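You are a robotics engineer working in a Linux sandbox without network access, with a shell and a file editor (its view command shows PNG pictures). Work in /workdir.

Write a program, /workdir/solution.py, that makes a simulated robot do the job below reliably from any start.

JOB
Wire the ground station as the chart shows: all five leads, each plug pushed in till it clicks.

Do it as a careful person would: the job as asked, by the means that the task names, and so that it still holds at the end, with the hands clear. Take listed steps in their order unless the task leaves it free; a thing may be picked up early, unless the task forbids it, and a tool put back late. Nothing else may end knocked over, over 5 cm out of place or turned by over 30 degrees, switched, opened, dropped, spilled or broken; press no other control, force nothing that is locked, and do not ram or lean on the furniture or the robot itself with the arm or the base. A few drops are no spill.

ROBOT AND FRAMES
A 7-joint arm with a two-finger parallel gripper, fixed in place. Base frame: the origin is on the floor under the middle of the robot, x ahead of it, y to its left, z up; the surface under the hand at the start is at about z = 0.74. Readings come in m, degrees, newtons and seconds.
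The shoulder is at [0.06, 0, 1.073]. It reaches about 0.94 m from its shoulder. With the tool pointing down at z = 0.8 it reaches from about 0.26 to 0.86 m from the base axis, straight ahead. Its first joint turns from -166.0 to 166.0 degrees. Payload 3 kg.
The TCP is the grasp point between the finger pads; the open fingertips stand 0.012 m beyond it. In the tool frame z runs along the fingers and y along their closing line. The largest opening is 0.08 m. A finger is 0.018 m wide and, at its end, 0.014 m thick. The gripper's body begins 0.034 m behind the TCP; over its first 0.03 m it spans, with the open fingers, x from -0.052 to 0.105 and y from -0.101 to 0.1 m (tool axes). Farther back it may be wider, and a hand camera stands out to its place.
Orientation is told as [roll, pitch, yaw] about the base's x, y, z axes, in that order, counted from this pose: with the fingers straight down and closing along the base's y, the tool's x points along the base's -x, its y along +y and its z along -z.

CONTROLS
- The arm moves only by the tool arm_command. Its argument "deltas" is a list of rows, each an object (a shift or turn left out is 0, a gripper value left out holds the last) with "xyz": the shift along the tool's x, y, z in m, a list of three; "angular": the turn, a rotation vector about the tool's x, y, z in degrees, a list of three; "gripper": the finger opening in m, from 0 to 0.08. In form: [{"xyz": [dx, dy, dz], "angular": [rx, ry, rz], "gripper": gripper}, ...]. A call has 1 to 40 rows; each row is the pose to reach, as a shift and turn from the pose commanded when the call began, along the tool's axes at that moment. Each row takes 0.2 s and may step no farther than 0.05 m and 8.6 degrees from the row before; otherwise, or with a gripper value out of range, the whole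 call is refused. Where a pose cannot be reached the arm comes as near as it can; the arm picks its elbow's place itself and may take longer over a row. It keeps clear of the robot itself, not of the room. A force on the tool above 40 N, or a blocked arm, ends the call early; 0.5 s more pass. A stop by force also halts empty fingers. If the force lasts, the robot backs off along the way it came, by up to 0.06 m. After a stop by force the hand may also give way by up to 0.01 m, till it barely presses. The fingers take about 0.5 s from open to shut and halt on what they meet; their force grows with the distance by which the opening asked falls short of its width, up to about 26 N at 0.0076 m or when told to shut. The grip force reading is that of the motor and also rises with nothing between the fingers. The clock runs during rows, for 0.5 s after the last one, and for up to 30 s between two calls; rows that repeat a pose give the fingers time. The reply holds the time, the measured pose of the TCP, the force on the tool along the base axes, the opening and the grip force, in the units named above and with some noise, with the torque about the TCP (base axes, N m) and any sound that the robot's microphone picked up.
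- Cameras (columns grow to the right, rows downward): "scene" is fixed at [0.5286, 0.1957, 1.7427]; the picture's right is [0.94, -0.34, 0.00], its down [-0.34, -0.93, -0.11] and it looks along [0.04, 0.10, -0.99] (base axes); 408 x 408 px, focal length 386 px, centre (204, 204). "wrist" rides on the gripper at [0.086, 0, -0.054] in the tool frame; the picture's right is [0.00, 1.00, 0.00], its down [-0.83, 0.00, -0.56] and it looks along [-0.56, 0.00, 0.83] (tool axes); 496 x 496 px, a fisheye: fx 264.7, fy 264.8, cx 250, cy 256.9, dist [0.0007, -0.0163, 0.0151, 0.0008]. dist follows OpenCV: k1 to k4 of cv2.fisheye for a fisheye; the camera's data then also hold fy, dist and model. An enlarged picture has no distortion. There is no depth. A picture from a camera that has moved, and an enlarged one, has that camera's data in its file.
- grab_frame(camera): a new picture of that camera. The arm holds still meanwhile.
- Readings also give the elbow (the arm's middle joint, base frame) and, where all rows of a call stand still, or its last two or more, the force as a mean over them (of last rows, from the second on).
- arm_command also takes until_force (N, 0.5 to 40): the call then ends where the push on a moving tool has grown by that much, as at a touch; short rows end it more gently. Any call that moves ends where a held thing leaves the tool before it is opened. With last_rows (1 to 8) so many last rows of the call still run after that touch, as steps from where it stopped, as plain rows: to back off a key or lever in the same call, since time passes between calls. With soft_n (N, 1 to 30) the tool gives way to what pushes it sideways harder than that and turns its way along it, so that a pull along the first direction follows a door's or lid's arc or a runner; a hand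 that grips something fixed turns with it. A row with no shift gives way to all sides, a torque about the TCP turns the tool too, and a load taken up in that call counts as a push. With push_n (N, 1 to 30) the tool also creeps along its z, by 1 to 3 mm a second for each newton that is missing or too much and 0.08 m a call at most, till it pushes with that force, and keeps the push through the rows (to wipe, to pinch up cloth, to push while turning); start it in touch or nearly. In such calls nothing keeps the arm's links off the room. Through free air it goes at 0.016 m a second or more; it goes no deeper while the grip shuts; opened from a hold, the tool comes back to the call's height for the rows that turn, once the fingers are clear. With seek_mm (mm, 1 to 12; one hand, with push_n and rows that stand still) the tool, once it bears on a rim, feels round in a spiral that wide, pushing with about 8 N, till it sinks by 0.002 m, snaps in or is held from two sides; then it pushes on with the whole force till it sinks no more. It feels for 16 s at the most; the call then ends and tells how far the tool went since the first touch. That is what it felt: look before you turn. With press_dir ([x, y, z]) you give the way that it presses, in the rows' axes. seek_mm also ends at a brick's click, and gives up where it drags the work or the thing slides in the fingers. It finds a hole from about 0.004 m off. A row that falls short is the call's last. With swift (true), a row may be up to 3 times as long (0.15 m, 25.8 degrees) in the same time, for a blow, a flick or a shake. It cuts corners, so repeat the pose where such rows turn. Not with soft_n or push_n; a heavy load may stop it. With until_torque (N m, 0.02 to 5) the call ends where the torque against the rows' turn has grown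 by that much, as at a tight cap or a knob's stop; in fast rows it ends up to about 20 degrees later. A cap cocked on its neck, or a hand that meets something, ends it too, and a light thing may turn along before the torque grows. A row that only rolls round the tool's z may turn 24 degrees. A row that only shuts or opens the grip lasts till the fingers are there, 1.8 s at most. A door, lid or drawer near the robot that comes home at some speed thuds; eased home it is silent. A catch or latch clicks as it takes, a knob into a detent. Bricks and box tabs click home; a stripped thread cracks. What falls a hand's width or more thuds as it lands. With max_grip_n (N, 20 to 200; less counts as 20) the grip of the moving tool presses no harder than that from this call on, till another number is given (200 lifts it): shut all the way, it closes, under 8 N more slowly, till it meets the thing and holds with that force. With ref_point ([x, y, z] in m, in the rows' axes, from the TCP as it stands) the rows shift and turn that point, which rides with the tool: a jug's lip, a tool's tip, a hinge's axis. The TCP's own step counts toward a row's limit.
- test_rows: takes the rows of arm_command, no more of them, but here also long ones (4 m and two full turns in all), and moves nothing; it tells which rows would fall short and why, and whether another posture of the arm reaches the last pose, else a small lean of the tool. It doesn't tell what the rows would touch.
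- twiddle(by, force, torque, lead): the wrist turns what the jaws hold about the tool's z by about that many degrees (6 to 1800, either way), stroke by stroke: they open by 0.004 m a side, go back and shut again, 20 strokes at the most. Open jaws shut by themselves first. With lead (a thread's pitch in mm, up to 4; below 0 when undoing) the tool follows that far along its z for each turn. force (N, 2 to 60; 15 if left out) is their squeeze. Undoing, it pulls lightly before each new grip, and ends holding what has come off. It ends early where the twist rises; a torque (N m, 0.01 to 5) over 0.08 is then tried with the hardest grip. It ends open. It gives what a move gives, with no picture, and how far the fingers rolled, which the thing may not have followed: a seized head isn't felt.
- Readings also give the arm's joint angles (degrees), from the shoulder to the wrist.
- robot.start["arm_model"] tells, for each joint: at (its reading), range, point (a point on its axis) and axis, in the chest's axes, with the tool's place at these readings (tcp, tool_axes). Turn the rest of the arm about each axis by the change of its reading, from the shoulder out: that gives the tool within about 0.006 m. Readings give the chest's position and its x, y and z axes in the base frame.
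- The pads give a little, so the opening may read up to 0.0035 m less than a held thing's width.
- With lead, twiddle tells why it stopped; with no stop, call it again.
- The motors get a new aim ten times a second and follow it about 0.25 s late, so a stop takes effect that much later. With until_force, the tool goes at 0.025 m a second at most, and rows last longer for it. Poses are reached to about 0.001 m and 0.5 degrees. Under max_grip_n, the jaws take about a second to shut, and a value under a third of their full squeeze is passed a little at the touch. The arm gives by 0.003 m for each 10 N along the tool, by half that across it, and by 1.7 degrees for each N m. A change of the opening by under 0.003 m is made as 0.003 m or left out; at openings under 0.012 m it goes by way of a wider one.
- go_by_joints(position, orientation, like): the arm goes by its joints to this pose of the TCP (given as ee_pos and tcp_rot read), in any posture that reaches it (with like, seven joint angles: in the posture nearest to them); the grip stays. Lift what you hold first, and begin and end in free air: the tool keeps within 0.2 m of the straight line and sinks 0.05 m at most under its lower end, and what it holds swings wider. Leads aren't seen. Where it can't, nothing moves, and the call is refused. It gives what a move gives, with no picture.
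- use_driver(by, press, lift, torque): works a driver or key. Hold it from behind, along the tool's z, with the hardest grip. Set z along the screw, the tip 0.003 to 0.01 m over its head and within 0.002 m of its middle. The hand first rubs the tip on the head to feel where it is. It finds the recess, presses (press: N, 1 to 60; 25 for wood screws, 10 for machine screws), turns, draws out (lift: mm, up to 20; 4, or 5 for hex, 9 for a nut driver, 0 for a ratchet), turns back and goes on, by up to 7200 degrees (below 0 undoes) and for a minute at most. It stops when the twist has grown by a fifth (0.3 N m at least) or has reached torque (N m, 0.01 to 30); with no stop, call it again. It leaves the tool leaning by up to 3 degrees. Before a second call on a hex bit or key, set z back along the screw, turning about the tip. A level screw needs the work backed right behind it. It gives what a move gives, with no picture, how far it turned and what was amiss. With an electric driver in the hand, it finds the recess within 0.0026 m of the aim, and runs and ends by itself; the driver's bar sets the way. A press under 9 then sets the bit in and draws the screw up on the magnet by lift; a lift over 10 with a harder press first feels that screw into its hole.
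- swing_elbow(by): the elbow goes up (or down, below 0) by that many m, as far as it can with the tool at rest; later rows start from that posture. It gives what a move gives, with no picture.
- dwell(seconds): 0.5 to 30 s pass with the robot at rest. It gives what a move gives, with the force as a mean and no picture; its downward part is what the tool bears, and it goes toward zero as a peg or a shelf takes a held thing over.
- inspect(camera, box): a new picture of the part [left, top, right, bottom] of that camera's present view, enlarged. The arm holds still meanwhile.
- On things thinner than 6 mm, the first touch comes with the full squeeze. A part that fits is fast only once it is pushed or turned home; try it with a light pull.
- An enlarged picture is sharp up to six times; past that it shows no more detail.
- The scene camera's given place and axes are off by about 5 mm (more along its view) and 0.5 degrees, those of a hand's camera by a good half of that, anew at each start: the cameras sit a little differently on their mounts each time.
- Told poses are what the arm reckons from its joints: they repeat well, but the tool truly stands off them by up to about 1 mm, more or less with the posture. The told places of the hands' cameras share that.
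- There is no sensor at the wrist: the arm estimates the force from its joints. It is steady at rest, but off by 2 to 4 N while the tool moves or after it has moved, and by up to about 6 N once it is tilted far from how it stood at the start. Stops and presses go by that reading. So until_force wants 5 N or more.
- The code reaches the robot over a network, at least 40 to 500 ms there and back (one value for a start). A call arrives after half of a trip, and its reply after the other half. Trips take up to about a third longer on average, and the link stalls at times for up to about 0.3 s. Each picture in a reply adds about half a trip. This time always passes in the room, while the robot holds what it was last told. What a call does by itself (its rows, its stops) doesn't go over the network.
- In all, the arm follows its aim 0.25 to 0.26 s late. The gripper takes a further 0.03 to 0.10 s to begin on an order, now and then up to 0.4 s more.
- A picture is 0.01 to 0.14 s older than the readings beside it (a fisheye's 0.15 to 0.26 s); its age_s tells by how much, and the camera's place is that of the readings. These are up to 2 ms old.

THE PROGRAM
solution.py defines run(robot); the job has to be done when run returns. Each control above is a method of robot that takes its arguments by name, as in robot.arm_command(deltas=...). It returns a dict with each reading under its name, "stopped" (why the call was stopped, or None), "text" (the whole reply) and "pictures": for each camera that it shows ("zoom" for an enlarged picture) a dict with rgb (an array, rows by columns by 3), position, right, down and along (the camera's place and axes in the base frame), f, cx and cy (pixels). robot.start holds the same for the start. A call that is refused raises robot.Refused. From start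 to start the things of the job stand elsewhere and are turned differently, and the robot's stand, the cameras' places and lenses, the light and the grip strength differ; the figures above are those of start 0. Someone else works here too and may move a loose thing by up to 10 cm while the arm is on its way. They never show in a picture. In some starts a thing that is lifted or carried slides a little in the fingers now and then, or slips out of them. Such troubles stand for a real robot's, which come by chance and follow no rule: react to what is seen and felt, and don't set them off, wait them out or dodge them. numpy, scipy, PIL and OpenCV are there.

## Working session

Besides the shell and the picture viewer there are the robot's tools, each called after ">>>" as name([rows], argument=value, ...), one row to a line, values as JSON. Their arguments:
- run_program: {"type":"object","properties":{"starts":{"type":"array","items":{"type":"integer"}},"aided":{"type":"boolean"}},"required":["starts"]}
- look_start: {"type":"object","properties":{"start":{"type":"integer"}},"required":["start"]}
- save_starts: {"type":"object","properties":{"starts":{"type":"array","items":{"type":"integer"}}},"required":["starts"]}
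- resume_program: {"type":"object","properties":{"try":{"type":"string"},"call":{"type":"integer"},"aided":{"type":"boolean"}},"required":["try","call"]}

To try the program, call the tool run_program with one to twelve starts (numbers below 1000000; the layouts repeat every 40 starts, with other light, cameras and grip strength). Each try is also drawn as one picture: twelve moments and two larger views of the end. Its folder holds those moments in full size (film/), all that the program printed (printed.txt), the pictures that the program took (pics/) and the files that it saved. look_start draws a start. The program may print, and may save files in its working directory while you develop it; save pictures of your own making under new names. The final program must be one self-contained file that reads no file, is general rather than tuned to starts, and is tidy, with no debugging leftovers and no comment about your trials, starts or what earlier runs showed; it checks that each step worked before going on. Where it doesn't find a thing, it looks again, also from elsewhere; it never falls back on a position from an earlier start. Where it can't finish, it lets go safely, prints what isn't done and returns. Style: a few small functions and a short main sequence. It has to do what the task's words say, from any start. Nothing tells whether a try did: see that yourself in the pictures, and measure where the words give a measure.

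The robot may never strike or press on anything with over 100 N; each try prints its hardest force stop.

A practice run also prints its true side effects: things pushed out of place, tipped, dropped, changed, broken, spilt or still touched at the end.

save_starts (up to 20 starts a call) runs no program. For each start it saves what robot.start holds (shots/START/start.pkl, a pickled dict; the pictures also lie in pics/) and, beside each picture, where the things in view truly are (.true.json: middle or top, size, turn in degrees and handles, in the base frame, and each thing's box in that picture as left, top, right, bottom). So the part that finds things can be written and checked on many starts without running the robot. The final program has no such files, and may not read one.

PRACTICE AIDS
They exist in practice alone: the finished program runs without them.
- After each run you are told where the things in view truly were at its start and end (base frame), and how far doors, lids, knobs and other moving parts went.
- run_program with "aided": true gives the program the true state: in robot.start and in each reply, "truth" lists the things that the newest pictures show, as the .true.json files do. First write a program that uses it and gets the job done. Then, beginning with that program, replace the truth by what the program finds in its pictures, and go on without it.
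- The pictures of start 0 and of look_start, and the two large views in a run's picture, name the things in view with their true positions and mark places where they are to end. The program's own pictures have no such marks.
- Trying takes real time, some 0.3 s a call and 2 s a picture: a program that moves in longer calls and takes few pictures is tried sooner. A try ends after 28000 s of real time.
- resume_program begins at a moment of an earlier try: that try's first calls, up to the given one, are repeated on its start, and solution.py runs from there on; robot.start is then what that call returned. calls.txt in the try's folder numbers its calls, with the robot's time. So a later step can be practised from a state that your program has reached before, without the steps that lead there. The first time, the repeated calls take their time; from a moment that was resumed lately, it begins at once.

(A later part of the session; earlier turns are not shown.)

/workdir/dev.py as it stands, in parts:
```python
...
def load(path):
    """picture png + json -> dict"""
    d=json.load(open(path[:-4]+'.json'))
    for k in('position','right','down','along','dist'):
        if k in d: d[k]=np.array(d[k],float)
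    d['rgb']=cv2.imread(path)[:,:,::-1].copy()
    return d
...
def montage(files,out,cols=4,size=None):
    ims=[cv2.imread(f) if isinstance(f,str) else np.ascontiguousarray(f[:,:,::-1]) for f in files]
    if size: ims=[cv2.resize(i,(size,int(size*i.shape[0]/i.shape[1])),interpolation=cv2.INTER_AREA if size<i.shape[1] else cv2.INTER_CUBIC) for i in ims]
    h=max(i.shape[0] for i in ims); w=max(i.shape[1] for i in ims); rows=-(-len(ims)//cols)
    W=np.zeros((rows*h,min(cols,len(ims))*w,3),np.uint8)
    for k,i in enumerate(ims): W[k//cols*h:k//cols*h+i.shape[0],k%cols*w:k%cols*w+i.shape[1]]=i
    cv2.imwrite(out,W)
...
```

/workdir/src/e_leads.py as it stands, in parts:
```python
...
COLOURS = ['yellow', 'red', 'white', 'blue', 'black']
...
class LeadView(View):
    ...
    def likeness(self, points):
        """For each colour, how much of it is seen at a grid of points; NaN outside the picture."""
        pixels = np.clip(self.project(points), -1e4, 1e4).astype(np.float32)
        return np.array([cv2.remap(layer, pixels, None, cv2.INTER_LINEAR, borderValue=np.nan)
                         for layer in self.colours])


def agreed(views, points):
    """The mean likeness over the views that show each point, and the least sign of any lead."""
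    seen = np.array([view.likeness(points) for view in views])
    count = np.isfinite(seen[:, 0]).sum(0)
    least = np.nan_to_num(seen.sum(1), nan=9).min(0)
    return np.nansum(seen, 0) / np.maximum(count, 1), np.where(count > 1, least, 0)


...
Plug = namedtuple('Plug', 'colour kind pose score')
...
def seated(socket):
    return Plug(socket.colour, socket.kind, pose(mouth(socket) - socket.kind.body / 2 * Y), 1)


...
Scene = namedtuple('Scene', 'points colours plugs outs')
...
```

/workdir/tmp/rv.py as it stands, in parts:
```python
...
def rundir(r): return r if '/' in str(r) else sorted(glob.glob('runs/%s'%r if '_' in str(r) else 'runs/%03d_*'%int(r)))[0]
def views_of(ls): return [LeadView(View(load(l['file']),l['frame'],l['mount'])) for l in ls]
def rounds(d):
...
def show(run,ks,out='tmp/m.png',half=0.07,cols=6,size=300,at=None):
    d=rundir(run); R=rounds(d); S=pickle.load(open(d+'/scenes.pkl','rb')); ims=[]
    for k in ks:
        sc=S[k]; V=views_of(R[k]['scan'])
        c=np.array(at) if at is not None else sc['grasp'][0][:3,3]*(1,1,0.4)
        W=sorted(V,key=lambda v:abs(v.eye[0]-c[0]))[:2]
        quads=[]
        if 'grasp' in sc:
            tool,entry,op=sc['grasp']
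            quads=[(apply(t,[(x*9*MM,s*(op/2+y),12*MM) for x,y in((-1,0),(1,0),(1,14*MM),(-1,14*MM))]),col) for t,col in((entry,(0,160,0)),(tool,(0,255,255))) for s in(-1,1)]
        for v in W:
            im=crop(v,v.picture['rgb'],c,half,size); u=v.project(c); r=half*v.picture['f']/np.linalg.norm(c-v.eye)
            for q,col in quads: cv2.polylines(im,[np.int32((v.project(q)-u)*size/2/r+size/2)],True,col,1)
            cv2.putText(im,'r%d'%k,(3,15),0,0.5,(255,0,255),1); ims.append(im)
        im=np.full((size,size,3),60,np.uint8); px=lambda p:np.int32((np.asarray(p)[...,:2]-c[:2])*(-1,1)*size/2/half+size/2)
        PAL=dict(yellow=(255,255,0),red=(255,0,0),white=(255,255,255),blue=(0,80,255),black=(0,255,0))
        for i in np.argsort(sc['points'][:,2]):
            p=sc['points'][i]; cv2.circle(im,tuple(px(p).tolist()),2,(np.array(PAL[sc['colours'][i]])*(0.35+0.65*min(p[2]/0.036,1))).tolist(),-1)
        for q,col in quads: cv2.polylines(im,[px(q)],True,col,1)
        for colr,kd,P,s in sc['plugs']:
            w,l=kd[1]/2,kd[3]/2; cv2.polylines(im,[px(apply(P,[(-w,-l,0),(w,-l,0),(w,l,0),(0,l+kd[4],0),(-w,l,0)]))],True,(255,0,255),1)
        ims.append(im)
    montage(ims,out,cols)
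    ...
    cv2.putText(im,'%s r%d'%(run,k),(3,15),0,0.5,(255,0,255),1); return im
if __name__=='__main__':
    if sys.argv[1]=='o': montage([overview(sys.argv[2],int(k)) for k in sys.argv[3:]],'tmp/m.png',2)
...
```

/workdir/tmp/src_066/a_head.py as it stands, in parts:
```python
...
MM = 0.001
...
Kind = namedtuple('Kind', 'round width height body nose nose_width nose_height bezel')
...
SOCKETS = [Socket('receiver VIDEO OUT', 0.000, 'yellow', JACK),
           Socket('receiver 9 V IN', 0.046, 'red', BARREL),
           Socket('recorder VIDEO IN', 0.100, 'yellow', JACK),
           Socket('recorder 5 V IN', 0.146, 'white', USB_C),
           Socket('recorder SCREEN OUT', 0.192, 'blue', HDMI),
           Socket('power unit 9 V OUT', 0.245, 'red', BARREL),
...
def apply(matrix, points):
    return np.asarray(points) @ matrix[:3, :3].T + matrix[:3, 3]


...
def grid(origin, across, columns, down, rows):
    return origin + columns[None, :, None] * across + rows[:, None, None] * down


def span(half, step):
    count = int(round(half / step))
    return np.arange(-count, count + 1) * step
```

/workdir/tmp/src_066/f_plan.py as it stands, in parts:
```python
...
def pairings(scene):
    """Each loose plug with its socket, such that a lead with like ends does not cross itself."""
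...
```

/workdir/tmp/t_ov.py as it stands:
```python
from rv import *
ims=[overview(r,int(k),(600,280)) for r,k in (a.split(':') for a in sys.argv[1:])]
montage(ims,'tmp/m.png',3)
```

View /workdir/tmp/m.png

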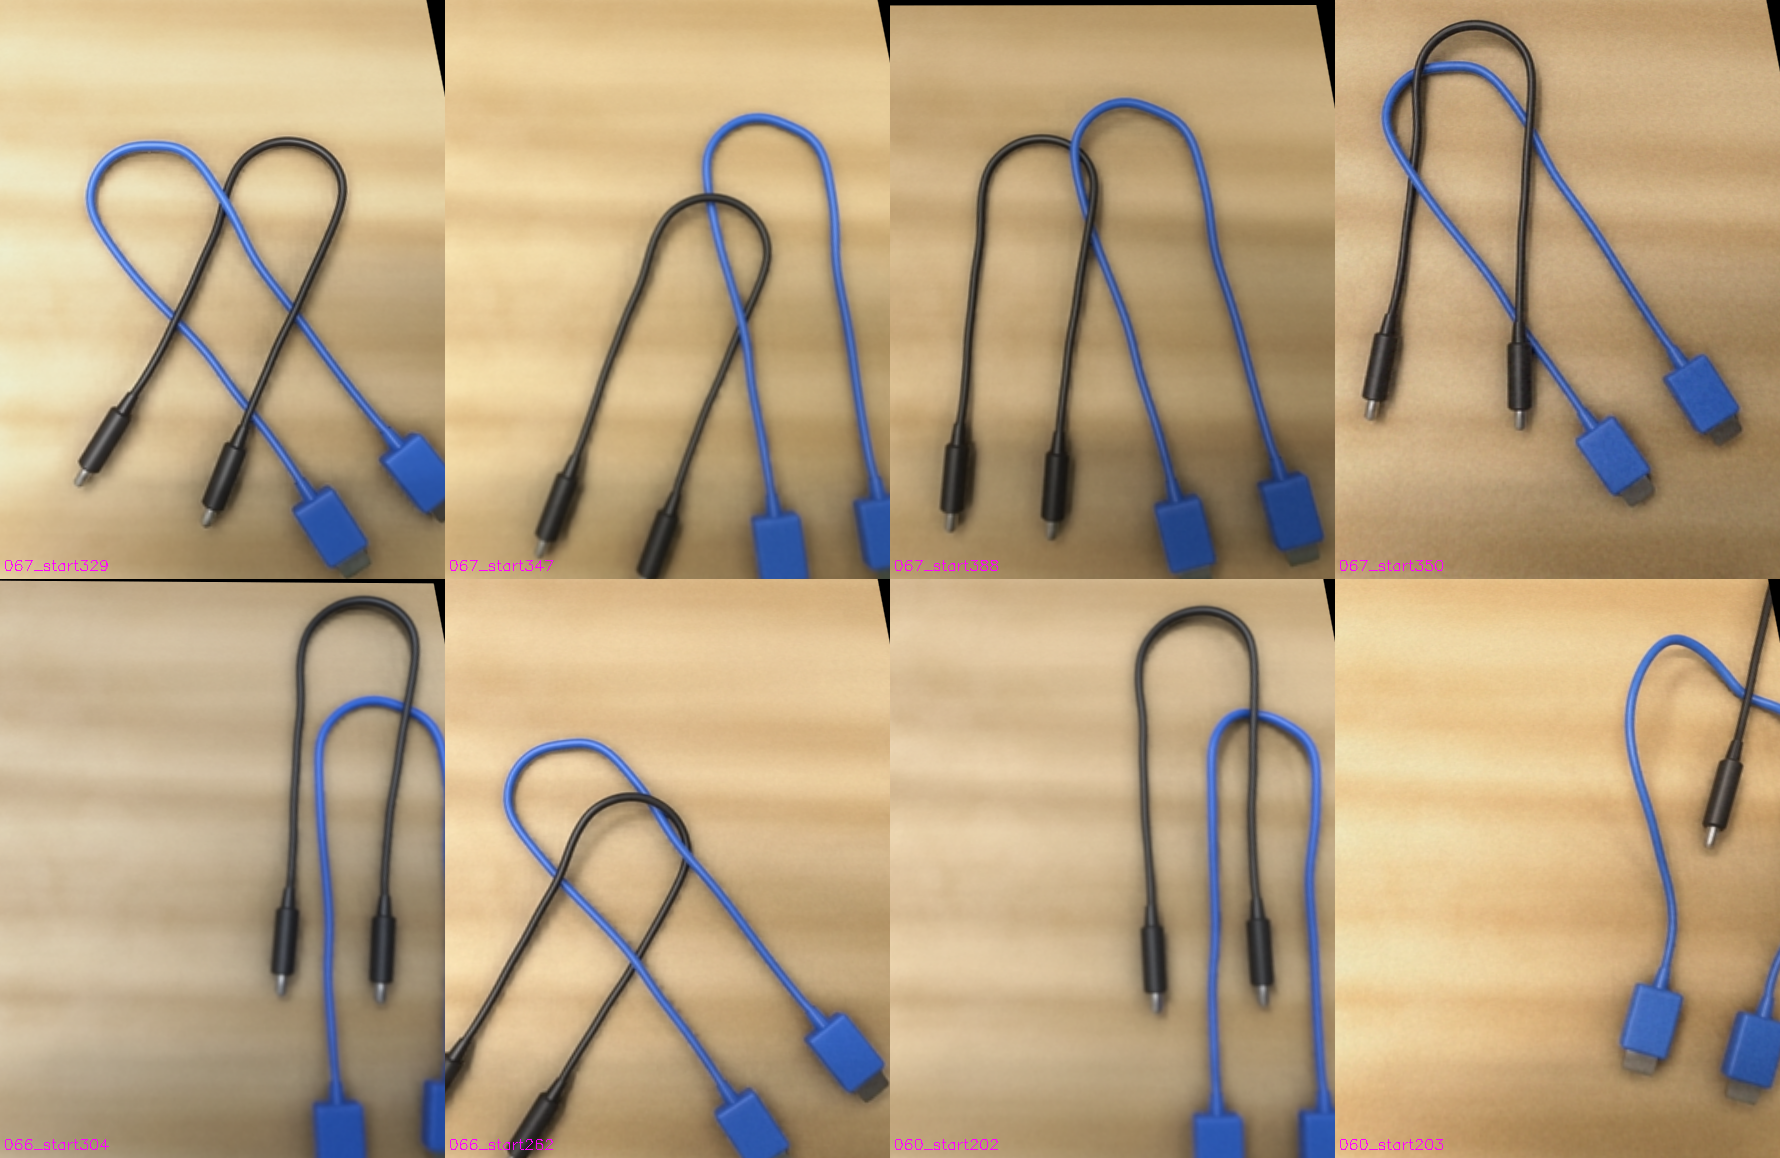

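```bash
cd /workdir && for s in 329 369 350; do echo $s; sed -E 's/sag 0.00 //g' runs/067_start$s/lines.txt | head -12 | cut -c1-62 | paste - - ; done; ./py tmp/t_ov.py 067_start369:3 067_start369:5 067_start369:9 067_start329:3 067_start329:6 067_start329:10 067_start350:5 067_start350:6 067_start350:7
```

```text
329
r0 n38 3 whi (169,-70,5) h-15 s1.22 c0.2 a-3 | dz 0.1 F2 gap -	r1 n68 6 whi (217,-79,5) h-29 s1.17 c0.2 a-3 | dz 0.1 F-0 gap 
r2 n99 1 red (76,-82,6) h-5 s1.27 c0.2 a-3 | dz -0.0 F-1 gap -	r3 n133 5 red (134,-74,5) h-22 s1.17 c2.0 a-3 e(-5,-12,4) | dz
r4 n167 0 yel (-12,-76,5) h-10 s1.20 c0.2 a-3 | dz 0.6 F1 gap 	r5 n198 2 yel (59,-47,5) h-15 s1.06 c4.6 a-7 m10 l6 e(15,-1,12
r6 n251 9 bla (452,-101,7) h-31 s1.22 c0.2 p-4 a-3 | dz 0.2 F-	r7 n283 7 bla (385,-52,5) h9 s1.20 c3.1 a-3 l3 | dz 10.8 F1 ga
r8 n303 7 bla (385,-53,4) h9 s1.09 c2.7 p-4 a-4 l3 | dz 10.5 F	r9 n321 7 bla (385,-53,5) h9 s1.18 c9.4 CABLE a-69 m-32 | dz 0
r10 n342 7 bla (429,-55,5) h-1 s1.21 c2.3 a-3 e(-15,0,13) | dz	r11 n376 4 blu (322,-94,6) h58 s0.97 c3.9 p4 a-3 m-10 e(-15,0,
369
r0 n38 3 whi (169,-70,5) h-13 s1.23 c0.2 a-3 | dz 0.4 F1 gap -	r1 n60 6 whi (216,-83,5) h-13 s1.19 c0.2 a-3 | dz 0.7 F2 gap -
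r2 n90 3 whi (162,-69,5) h40 s1.21 c1.5 p4 a1 m-10 l6 | dz 0.3	r3 n121 1 red (76,-81,5) h-3 s1.29 c0.2 a-3 | dz 0.4 F1 gap -1
r4 n149 5 red (134,-75,5) h-23 s1.16 c2.0 a-3 e(-5,-12,4) | dz	r5 n182 0 yel (-12,-76,5) h-9 s1.18 c0.2 a-3 | dz 0.6 F2 gap -
r6 n214 2 yel (59,-47,5) h-15 s1.15 c4.8 a-7 m10 l6 e(29,-2,12	r7 n246 9 bla (452,-100,5) h-32 s1.27 c0.2 p-4 a-4 | dz 0.1 F3
r8 n280 7 bla (384,-51,5) h11 s1.10 c5.5 a-4 m-10 l3 z18 e(0,1	r9 n314 8 blu (341,-64,6) h61 s1.01 c7.6 CABLE p4 a-70 m-4 | d
r10 n347 <pop, pop@324> 9 bla (516,-109,5) h-40 s1.25 c0.2 a-3	r11 n381 7 bla (495,-44,4) h-64 s1.18 c8.0 CABLE a-88 m16 | dz
350
r0 n38 3 whi (208,-61,6) h-15 s1.18 c0.2 p-4 a-3 | dz 0.3 F1 g	r1 n71 6 whi (252,-73,5) h-19 s1.10 c0.2 a-3 | dz 0.1 F0 gap -
r2 n104 1 red (117,-80,6) h19 s1.25 c0.2 a-3 | dz 0.0 F-1 gap 	r3 n135 5 red (185,-55,6) h0 s1.17 c0.2 p-5 a-4 | dz 0.5 F1 ga
r4 n169 9 bla (479,-135,5) h-10 s1.22 c0.2 a-3 | dz -0.0 F2 ga	r5 n201 7 bla (379,-71,5) h37 s0.99 c6.6 p-5 a-4 m-20 z17 e(-4
r6 n233 4 blu (318,-113,6) h58 s1.19 c1.1 a-3 | dz 0.6 F1 gap 	r7 n265 8 blu (381,-62,8) h-18 s1.00 c0.2 p-4 a-3 | dz 0.3 F1 
r8 n298 0 yel (79,-150,5) h3 s1.25 c2.1 a-3 e(0,-13,4) | dz 0.	r9 n333 2 yel (128,-137,6) h-71 s1.27 c0.2 a-3 | dz 0.5 F1 gap
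r11 n379 PRESS 7 out 0.1 pus 1.00 OK	r11 n379 PRESS 9 out 0.6 pus 4.2 OK
```

View /workdir/tmp/m.png

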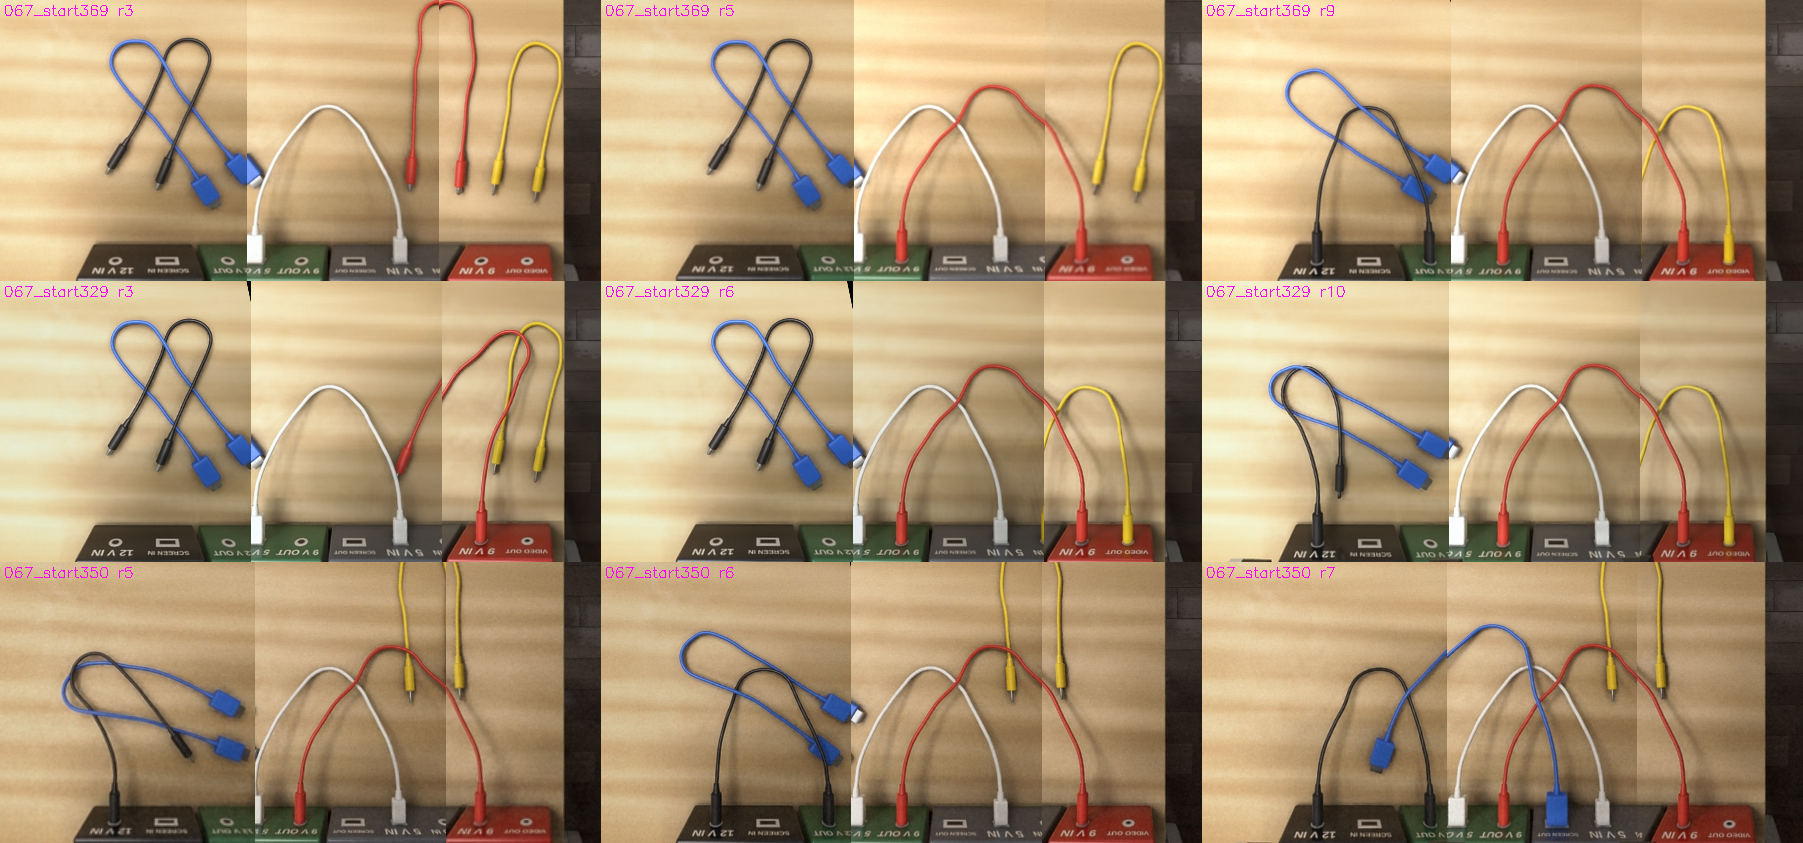

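```bash
cd /workdir && cat > tmp/hook.py <<'E'
from rv import *
from scipy import sparse
from scipy.sparse.csgraph import dijkstra
cv2.setNumThreads(1)
def cheapest_way(cost, start, end):
    cells = np.arange(cost.size).reshape(cost.shape)
    first = np.tile(cells[:-1, 1:-1].ravel(), 4)
    steps = np.repeat([1, cost.shape[1] - 1, cost.shape[1], cost.shape[1] + 1], len(first) // 4)
    lengths = np.repeat([1, 1.4, 1, 1.4], len(first) // 4)
    graph = sparse.csr_matrix(((cost.flat[first] + cost.flat[first + steps]) * lengths, (first, first + steps)), (cost.size,) * 2)
    before = dijkstra(graph, False, end, True)[1]
    way = [start]
    while before[way[-1]] >= 0:
        way.append(before[way[-1]])
    return way
def course(field, likeness, ends):
    own = likeness[COLOURS.index(ends[0].colour)]
    cost = 1 / (0.01 + cv2.GaussianBlur(own ** 2 + 0.15 * (likeness.sum(0) - own), (0, 0), 1))
    tails = [np.linalg.norm(field - apply(p.pose, -p.kind.body / 2 * Y), axis=2).argmin() for p in ends]
    way = cheapest_way(cost, *tails)
    return ndimage.uniform_filter1d(field.reshape(-1, 3)[way, :2], 7, 0), ndimage.uniform_filter1d(own.flat[way], 3) / max(np.median(own.flat[way]), 0.1)
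def cross(a, b): return a[..., 0] * b[..., 1] - a[..., 1] * b[..., 0]
def crossings(A, B):
    (a, sa), (b, sb) = A, B
    da, db, gap = np.diff(a, axis=0)[:, None], np.diff(b, axis=0)[None], b[None, :-1] - a[:-1, None]
    t = cross(da, db) + 1e-15
    u, v = cross(gap, db) / t, cross(gap, da) / t
    return [(a[i], np.sign(t[i, j]), sa[max(i-2,0):i+4].min() - sb[max(j-2,0):j+4].min()) for i, j in np.argwhere((u >= 0) & (u < 1) & (v >= 0) & (v < 1))]
def analyse(run, k=0):
    d=rundir(run); R={r['scan'][-1]['n']:r for r in rounds(d)}; S=pickle.load(open(d+'/scenes.pkl','rb'))[k]
    V=views_of(R[S['n']]['scan'])
    sc=Scene(S['points'],S['colours'],[Plug(c,Kind(*kd),P,s) for c,kd,P,s in S['plugs']],dict(zip(SOCKETS,S['outs'])))
    field=grid(np.array([0.3,-0.15,0.005]),X,span(0.38,MM),Y,span(0.15,MM))
    L=agreed(V,field)[0].astype(np.float32)
    ends={s:seated(s) for s in SOCKETS if sc.outs[s]<np.inf}; ends.update({s:p for p,s in pairings(sc)})
    C={c:course(field,L,[ends[s] for s in SOCKETS if s.colour==c]) for c in COLOURS if all(s in ends for s in SOCKETS if s.colour==c)}
    return V,field,C,{(a,b):crossings(C[a],C[b]) for a,b in itertools.combinations(C,2)}
if __name__=='__main__':
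    ims=[]
    for run in sys.argv[1:]:
        t=time.time(); V,field,C,XS=analyse(run)
        print(run,{a[:3]+b[:3]:(int(sum(s*np.sign(m) for p,s,m in x)),[round(float(m),2) for p,s,m in x]) for (a,b),x in XS.items() if x},'%.1f'%(time.time()-t))
        im=np.nan_to_num(np.max([np.clip(255*l[...,None]*np.array(c),0,255) for l,c in zip(agreed(V,field)[0],[(1,1,0),(1,0,0),(1,1,1),(.2,.4,1),(0,.7,0)])],0)).astype(np.uint8)
        px=lambda p:np.int32((p-field[0,0,:2])/MM)
        for c,(p,s) in C.items(): cv2.polylines(im,[px(p)],False,(255,0,255),1)
        for (a,b),x in XS.items():
            for p,s,m in x: cv2.putText(im,(a if m>0 else b)[:3],tuple((px(p)+4).tolist()),0,0.4,(0,255,255),1)
        cv2.putText(im,run,(3,290),0,0.5,(255,0,255),1); ims.append(im[:,:680])
    montage(ims,'tmp/m.png',2)
E
./py tmp/hook.py 067_start329 067_start347 067_start388 067_start350 066_start311 066_start262 060_start202 060_start203
```

```text
067_start329 {} 1.4
067_start347 {'yelred': (1, [-0.14, -1.0, -0.91]), 'blubla': (2, [-0.63, 1.0])} 1.2
067_start388 {'redwhi': (1, [-0.99]), 'blubla': (-1, [-0.42])} 1.3
067_start350 {'redwhi': (-2, [-0.97, -0.97]), 'blubla': (-3, [-0.75, -0.86, 1.0, -0.83, -0.83])} 1.4
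066_start311 {'redwhi': (1, [-1.0])} 1.4
066_start262 {'blubla': (0, [1.0, 1.0])} 1.4
060_start202 {} 1.3
060_start203 {'whibla': (4, [0.74, 0.74, 0.74, 0.74]), 'blubla': (1, [0.75, 0.55, 0.96])} 1.2
```

View /workdir/tmp/m.png

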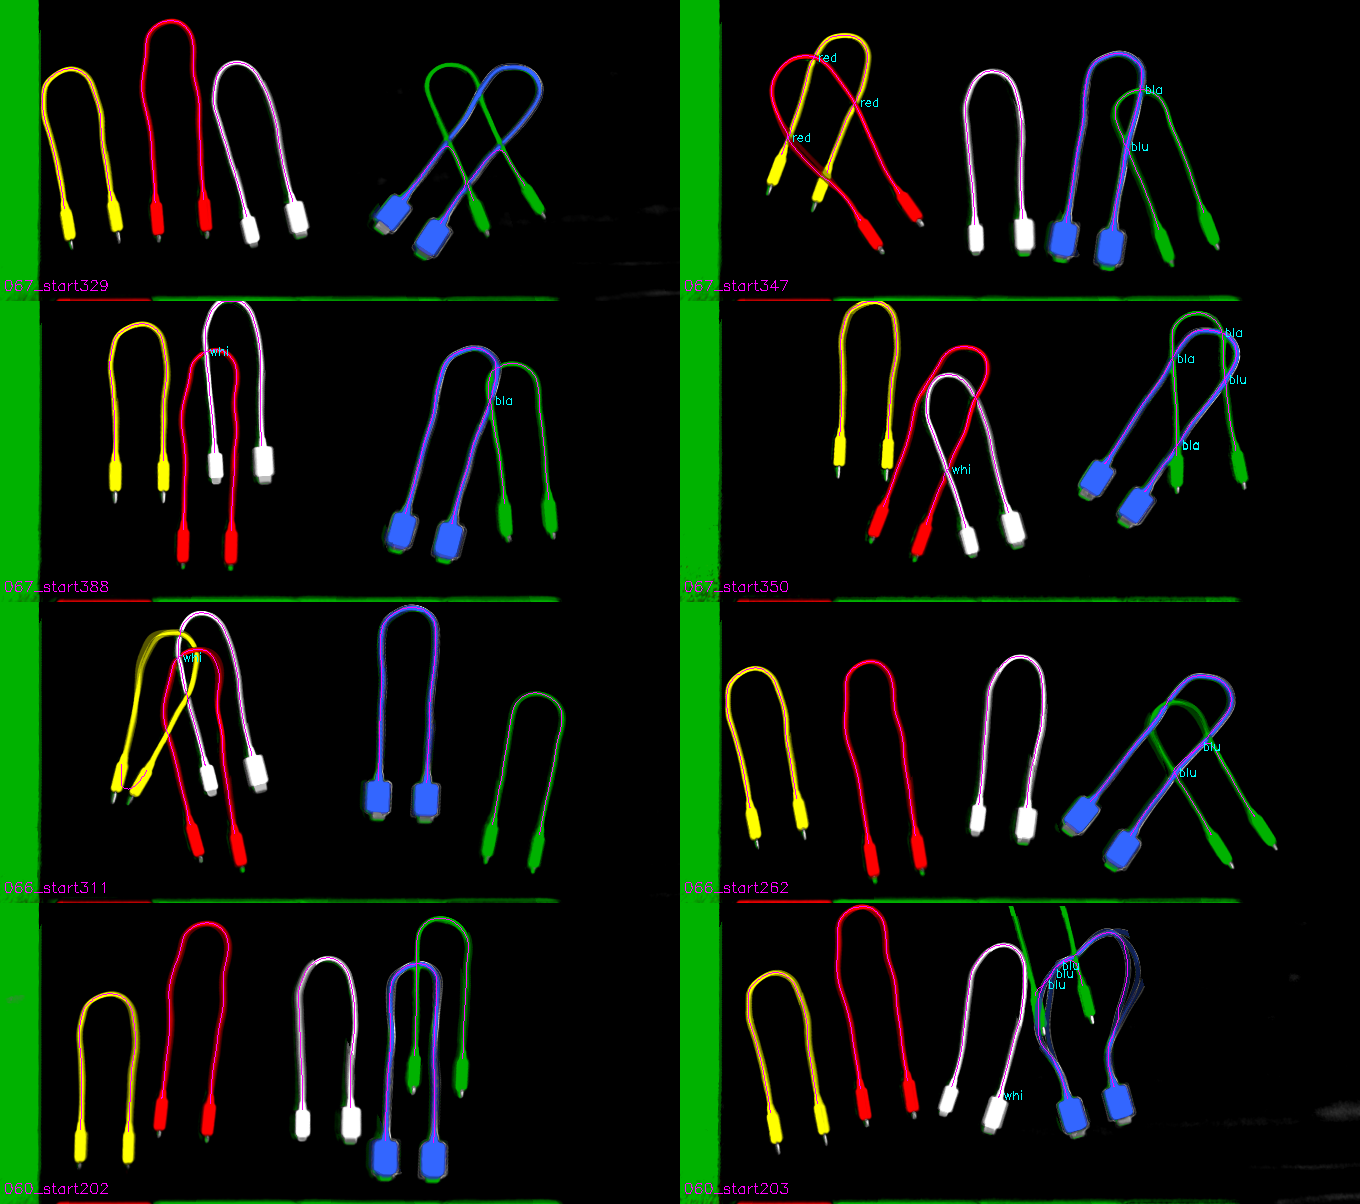

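```bash
cd /workdir && ls && ls src tmp | head -150 && wc -l src/*.py && cat final.sh b.sh && cat src/xflip.py && cat tmp/hook.py
```

```text
b.sh
base0.py
base1.py
build.sh
dev.py
final.sh
last.sh
pics
py
runs
shots
solution.py
src
start0
tmp
src:
a_head.py
aided1.py
b_arm.py
c_station.py
collect.py
d_survey.py
dbg.py
dbg2.py
e_leads.py
f_plan.py
g_act.py
p1.py
probe.py
quiet.py
res.py
res194.py
res231.py
resany.py
t3.py
t4.py
test2.py
verbose.py
xflat.py
xflip.py
xroll.py
xs.py

tmp:
ba.pkl
ba0.py
ba1.py
base.py
cal.py
cal2.py
cal3.py
cal4.py
chart40.py
charts.png
chk065.py
col.py
col2.py
det.py
e1.py
e10.py
e11.py
e12.py
e13.py
e14.py
e15.py
e2.py
e3.py
e4.py
e5.py
e6.py
e67.py
e68.py
e7.py
e8.py
e9.py
ed.py
final_050.py
final_061.py
fp1.txt
fp2.txt
h1.py
held.py
hook.py
last.py
m.png
m2.png
m_scene0.png
m_scene1.png
m_wrist0.png
m_wrist1.png
mid.py
mid2.py
mkres.py
o1.txt
o2.txt
p2c.py
ref.py
roll.pkl
rows.pkl
rv.py
s0.png
src_033
src_041
src_049
src_054
src_060
src_066
t1.py
t10.py
t11.py
t12.py
t13.py
t2.py
t3.py
t4.py
t5.py
t6.py
t7.py
t8.py
t9.py
t_a.py
t_bac.py
t_ch.py
t_dir.py
t_fl.py
t_flip.py
t_flip2.py
t_fo.py
t_fp.py
t_g.py
t_h2.py
t_h3.py
t_h4.py
t_hi.py
t_k1.py
t_k2.py
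t_k3.py
t_k4.py
t_k5.py
t_k6.py
t_k7.py
t_lost.py
t_m.py
t_new.py
t_o.py
t_o2.py
t_o3.py
t_ord.py
t_ov.py
t_p.py
t_pr.py
t_r1.py
t_r2.py
t_r3.py
t_re.py
t_s.py
t_top.py
t_top2.py
t_v.py
t_x.py
top.pkl
vis.py
  115 src/a_head.py
   67 src/aided1.py
  121 src/b_arm.py
   45 src/c_station.py
   21 src/collect.py
  127 src/d_survey.py
   43 src/dbg.py
   37 src/dbg2.py
  320 src/e_leads.py
  178 src/f_plan.py
  367 src/g_act.py
    3 src/p1.py
   10 src/probe.py
    1 src/quiet.py
   14 src/res.py
   14 src/res194.py
   14 src/res231.py
   10 src/resany.py
   10 src/t3.py
   38 src/t4.py
   29 src/test2.py
    1 src/verbose.py
    2 src/xflat.py
   13 src/xflip.py
   36 src/xroll.py
   37 src/xs.py
 1673 total
#!/bin/bash
cd /workdir/src; cat a_head.py b_arm.py c_station.py d_survey.py e_leads.py f_plan.py g_act.py | grep -v '^ *report(' > ../solution.py; cd ..; python3 -c "import solution"; wc -l solution.py; awk 'length>120' solution.py; python3 -m pyflakes solution.py 2>/dev/null
#!/bin/bash
cd /workdir; ./build.sh a_head b_arm c_station d_survey e_leads f_plan g_act dbg dbg2 ${1:-quiet}

# ---- experiment only
ROUNDS=24; LATE=[]; _drawback=drawback; _choose0=choose
def choose(arm,scene,tried):
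    if not LATE:
        h=np.mean([yaw_of(p.pose) for p in scene.plugs if p.colour=='black'])
        LATE.append('black' if arm.frame[0,3]>0.45 and arm.frame[1,3]>0.4 and h<-12 else 'blue'); print('late:',LATE[0])
    return _choose0(arm,scene,tried)
def drawback(scene,plug,socket):
    first='blue' if LATE[0]=='black' else 'black'
    todo=any(s.colour==first and scene.outs[s]==np.inf for s in SOCKETS)
    both=sum(s.colour==LATE[0] and scene.outs[s]==np.inf for s in SOCKETS)==2
    return _drawback(scene,plug,socket)+30*(plug.colour==LATE[0] and todo and both)
from rv import *
from scipy import sparse
from scipy.sparse.csgraph import dijkstra
cv2.setNumThreads(1)
def cheapest_way(cost, start, end):
    cells = np.arange(cost.size).reshape(cost.shape)
    first = np.tile(cells[:-1, 1:-1].ravel(), 4)
    steps = np.repeat([1, cost.shape[1] - 1, cost.shape[1], cost.shape[1] + 1], len(first) // 4)
    lengths = np.repeat([1, 1.4, 1, 1.4], len(first) // 4)
    graph = sparse.csr_matrix(((cost.flat[first] + cost.flat[first + steps]) * lengths, (first, first + steps)), (cost.size,) * 2)
    before = dijkstra(graph, False, end, True)[1]
    way = [start]
    while before[way[-1]] >= 0:
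        way.append(before[way[-1]])
    return way
def course(field, likeness, ends):
    own = likeness[COLOURS.index(ends[0].colour)]
    cost = 1 / (0.01 + cv2.GaussianBlur(own ** 2 + 0.15 * (likeness.sum(0) - own), (0, 0), 1))
    tails = [np.linalg.norm(field - apply(p.pose, -p.kind.body / 2 * Y), axis=2).argmin() for p in ends]
    way = cheapest_way(cost, *tails)
    return ndimage.uniform_filter1d(field.reshape(-1, 3)[way, :2], 7, 0), ndimage.uniform_filter1d(own.flat[way], 3) / max(np.median(own.flat[way]), 0.1)
def cross(a, b): return a[..., 0] * b[..., 1] - a[..., 1] * b[..., 0]
def crossings(A, B):
    (a, sa), (b, sb) = A, B
    da, db, gap = np.diff(a, axis=0)[:, None], np.diff(b, axis=0)[None], b[None, :-1] - a[:-1, None]
    t = cross(da, db) + 1e-15
    u, v = cross(gap, db) / t, cross(gap, da) / t
    return [(a[i], np.sign(t[i, j]), sa[max(i-2,0):i+4].min() - sb[max(j-2,0):j+4].min()) for i, j in np.argwhere((u >= 0) & (u < 1) & (v >= 0) & (v < 1))]
def analyse(run, k=0):
    d=rundir(run); R={r['scan'][-1]['n']:r for r in rounds(d)}; S=pickle.load(open(d+'/scenes.pkl','rb'))[k]
    V=views_of(R[S['n']]['scan'])
    sc=Scene(S['points'],S['colours'],[Plug(c,Kind(*kd),P,s) for c,kd,P,s in S['plugs']],dict(zip(SOCKETS,S['outs'])))
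    field=grid(np.array([0.3,-0.15,0.005]),X,span(0.38,MM),Y,span(0.15,MM))
    L=agreed(V,field)[0].astype(np.float32)
    ends={s:seated(s) for s in SOCKETS if sc.outs[s]<np.inf}; ends.update({s:p for p,s in pairings(sc)})
    C={c:course(field,L,[ends[s] for s in SOCKETS if s.colour==c]) for c in COLOURS if all(s in ends for s in SOCKETS if s.colour==c)}
    return V,field,C,{(a,b):crossings(C[a],C[b]) for a,b in itertools.combinations(C,2)}
if __name__=='__main__':
    ims=[]
    for run in sys.argv[1:]:
        t=time.time(); V,field,C,XS=analyse(run)
        print(run,{a[:3]+b[:3]:(int(sum(s*np.sign(m) for p,s,m in x)),[round(float(m),2) for p,s,m in x]) for (a,b),x in XS.items() if x},'%.1f'%(time.time()-t))
        im=np.nan_to_num(np.max([np.clip(255*l[...,None]*np.array(c),0,255) for l,c in zip(agreed(V,field)[0],[(1,1,0),(1,0,0),(1,1,1),(.2,.4,1),(0,.7,0)])],0)).astype(np.uint8)
        px=lambda p:np.int32((p-field[0,0,:2])/MM)
        for c,(p,s) in C.items(): cv2.polylines(im,[px(p)],False,(255,0,255),1)
        for (a,b),x in XS.items():
            for p,s,m in x: cv2.putText(im,(a if m>0 else b)[:3],tuple((px(p)+4).tolist()),0,0.4,(0,255,255),1)
        cv2.putText(im,run,(3,290),0,0.5,(255,0,255),1); ims.append(im[:,:680])
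    montage(ims,'tmp/m.png',2)
```

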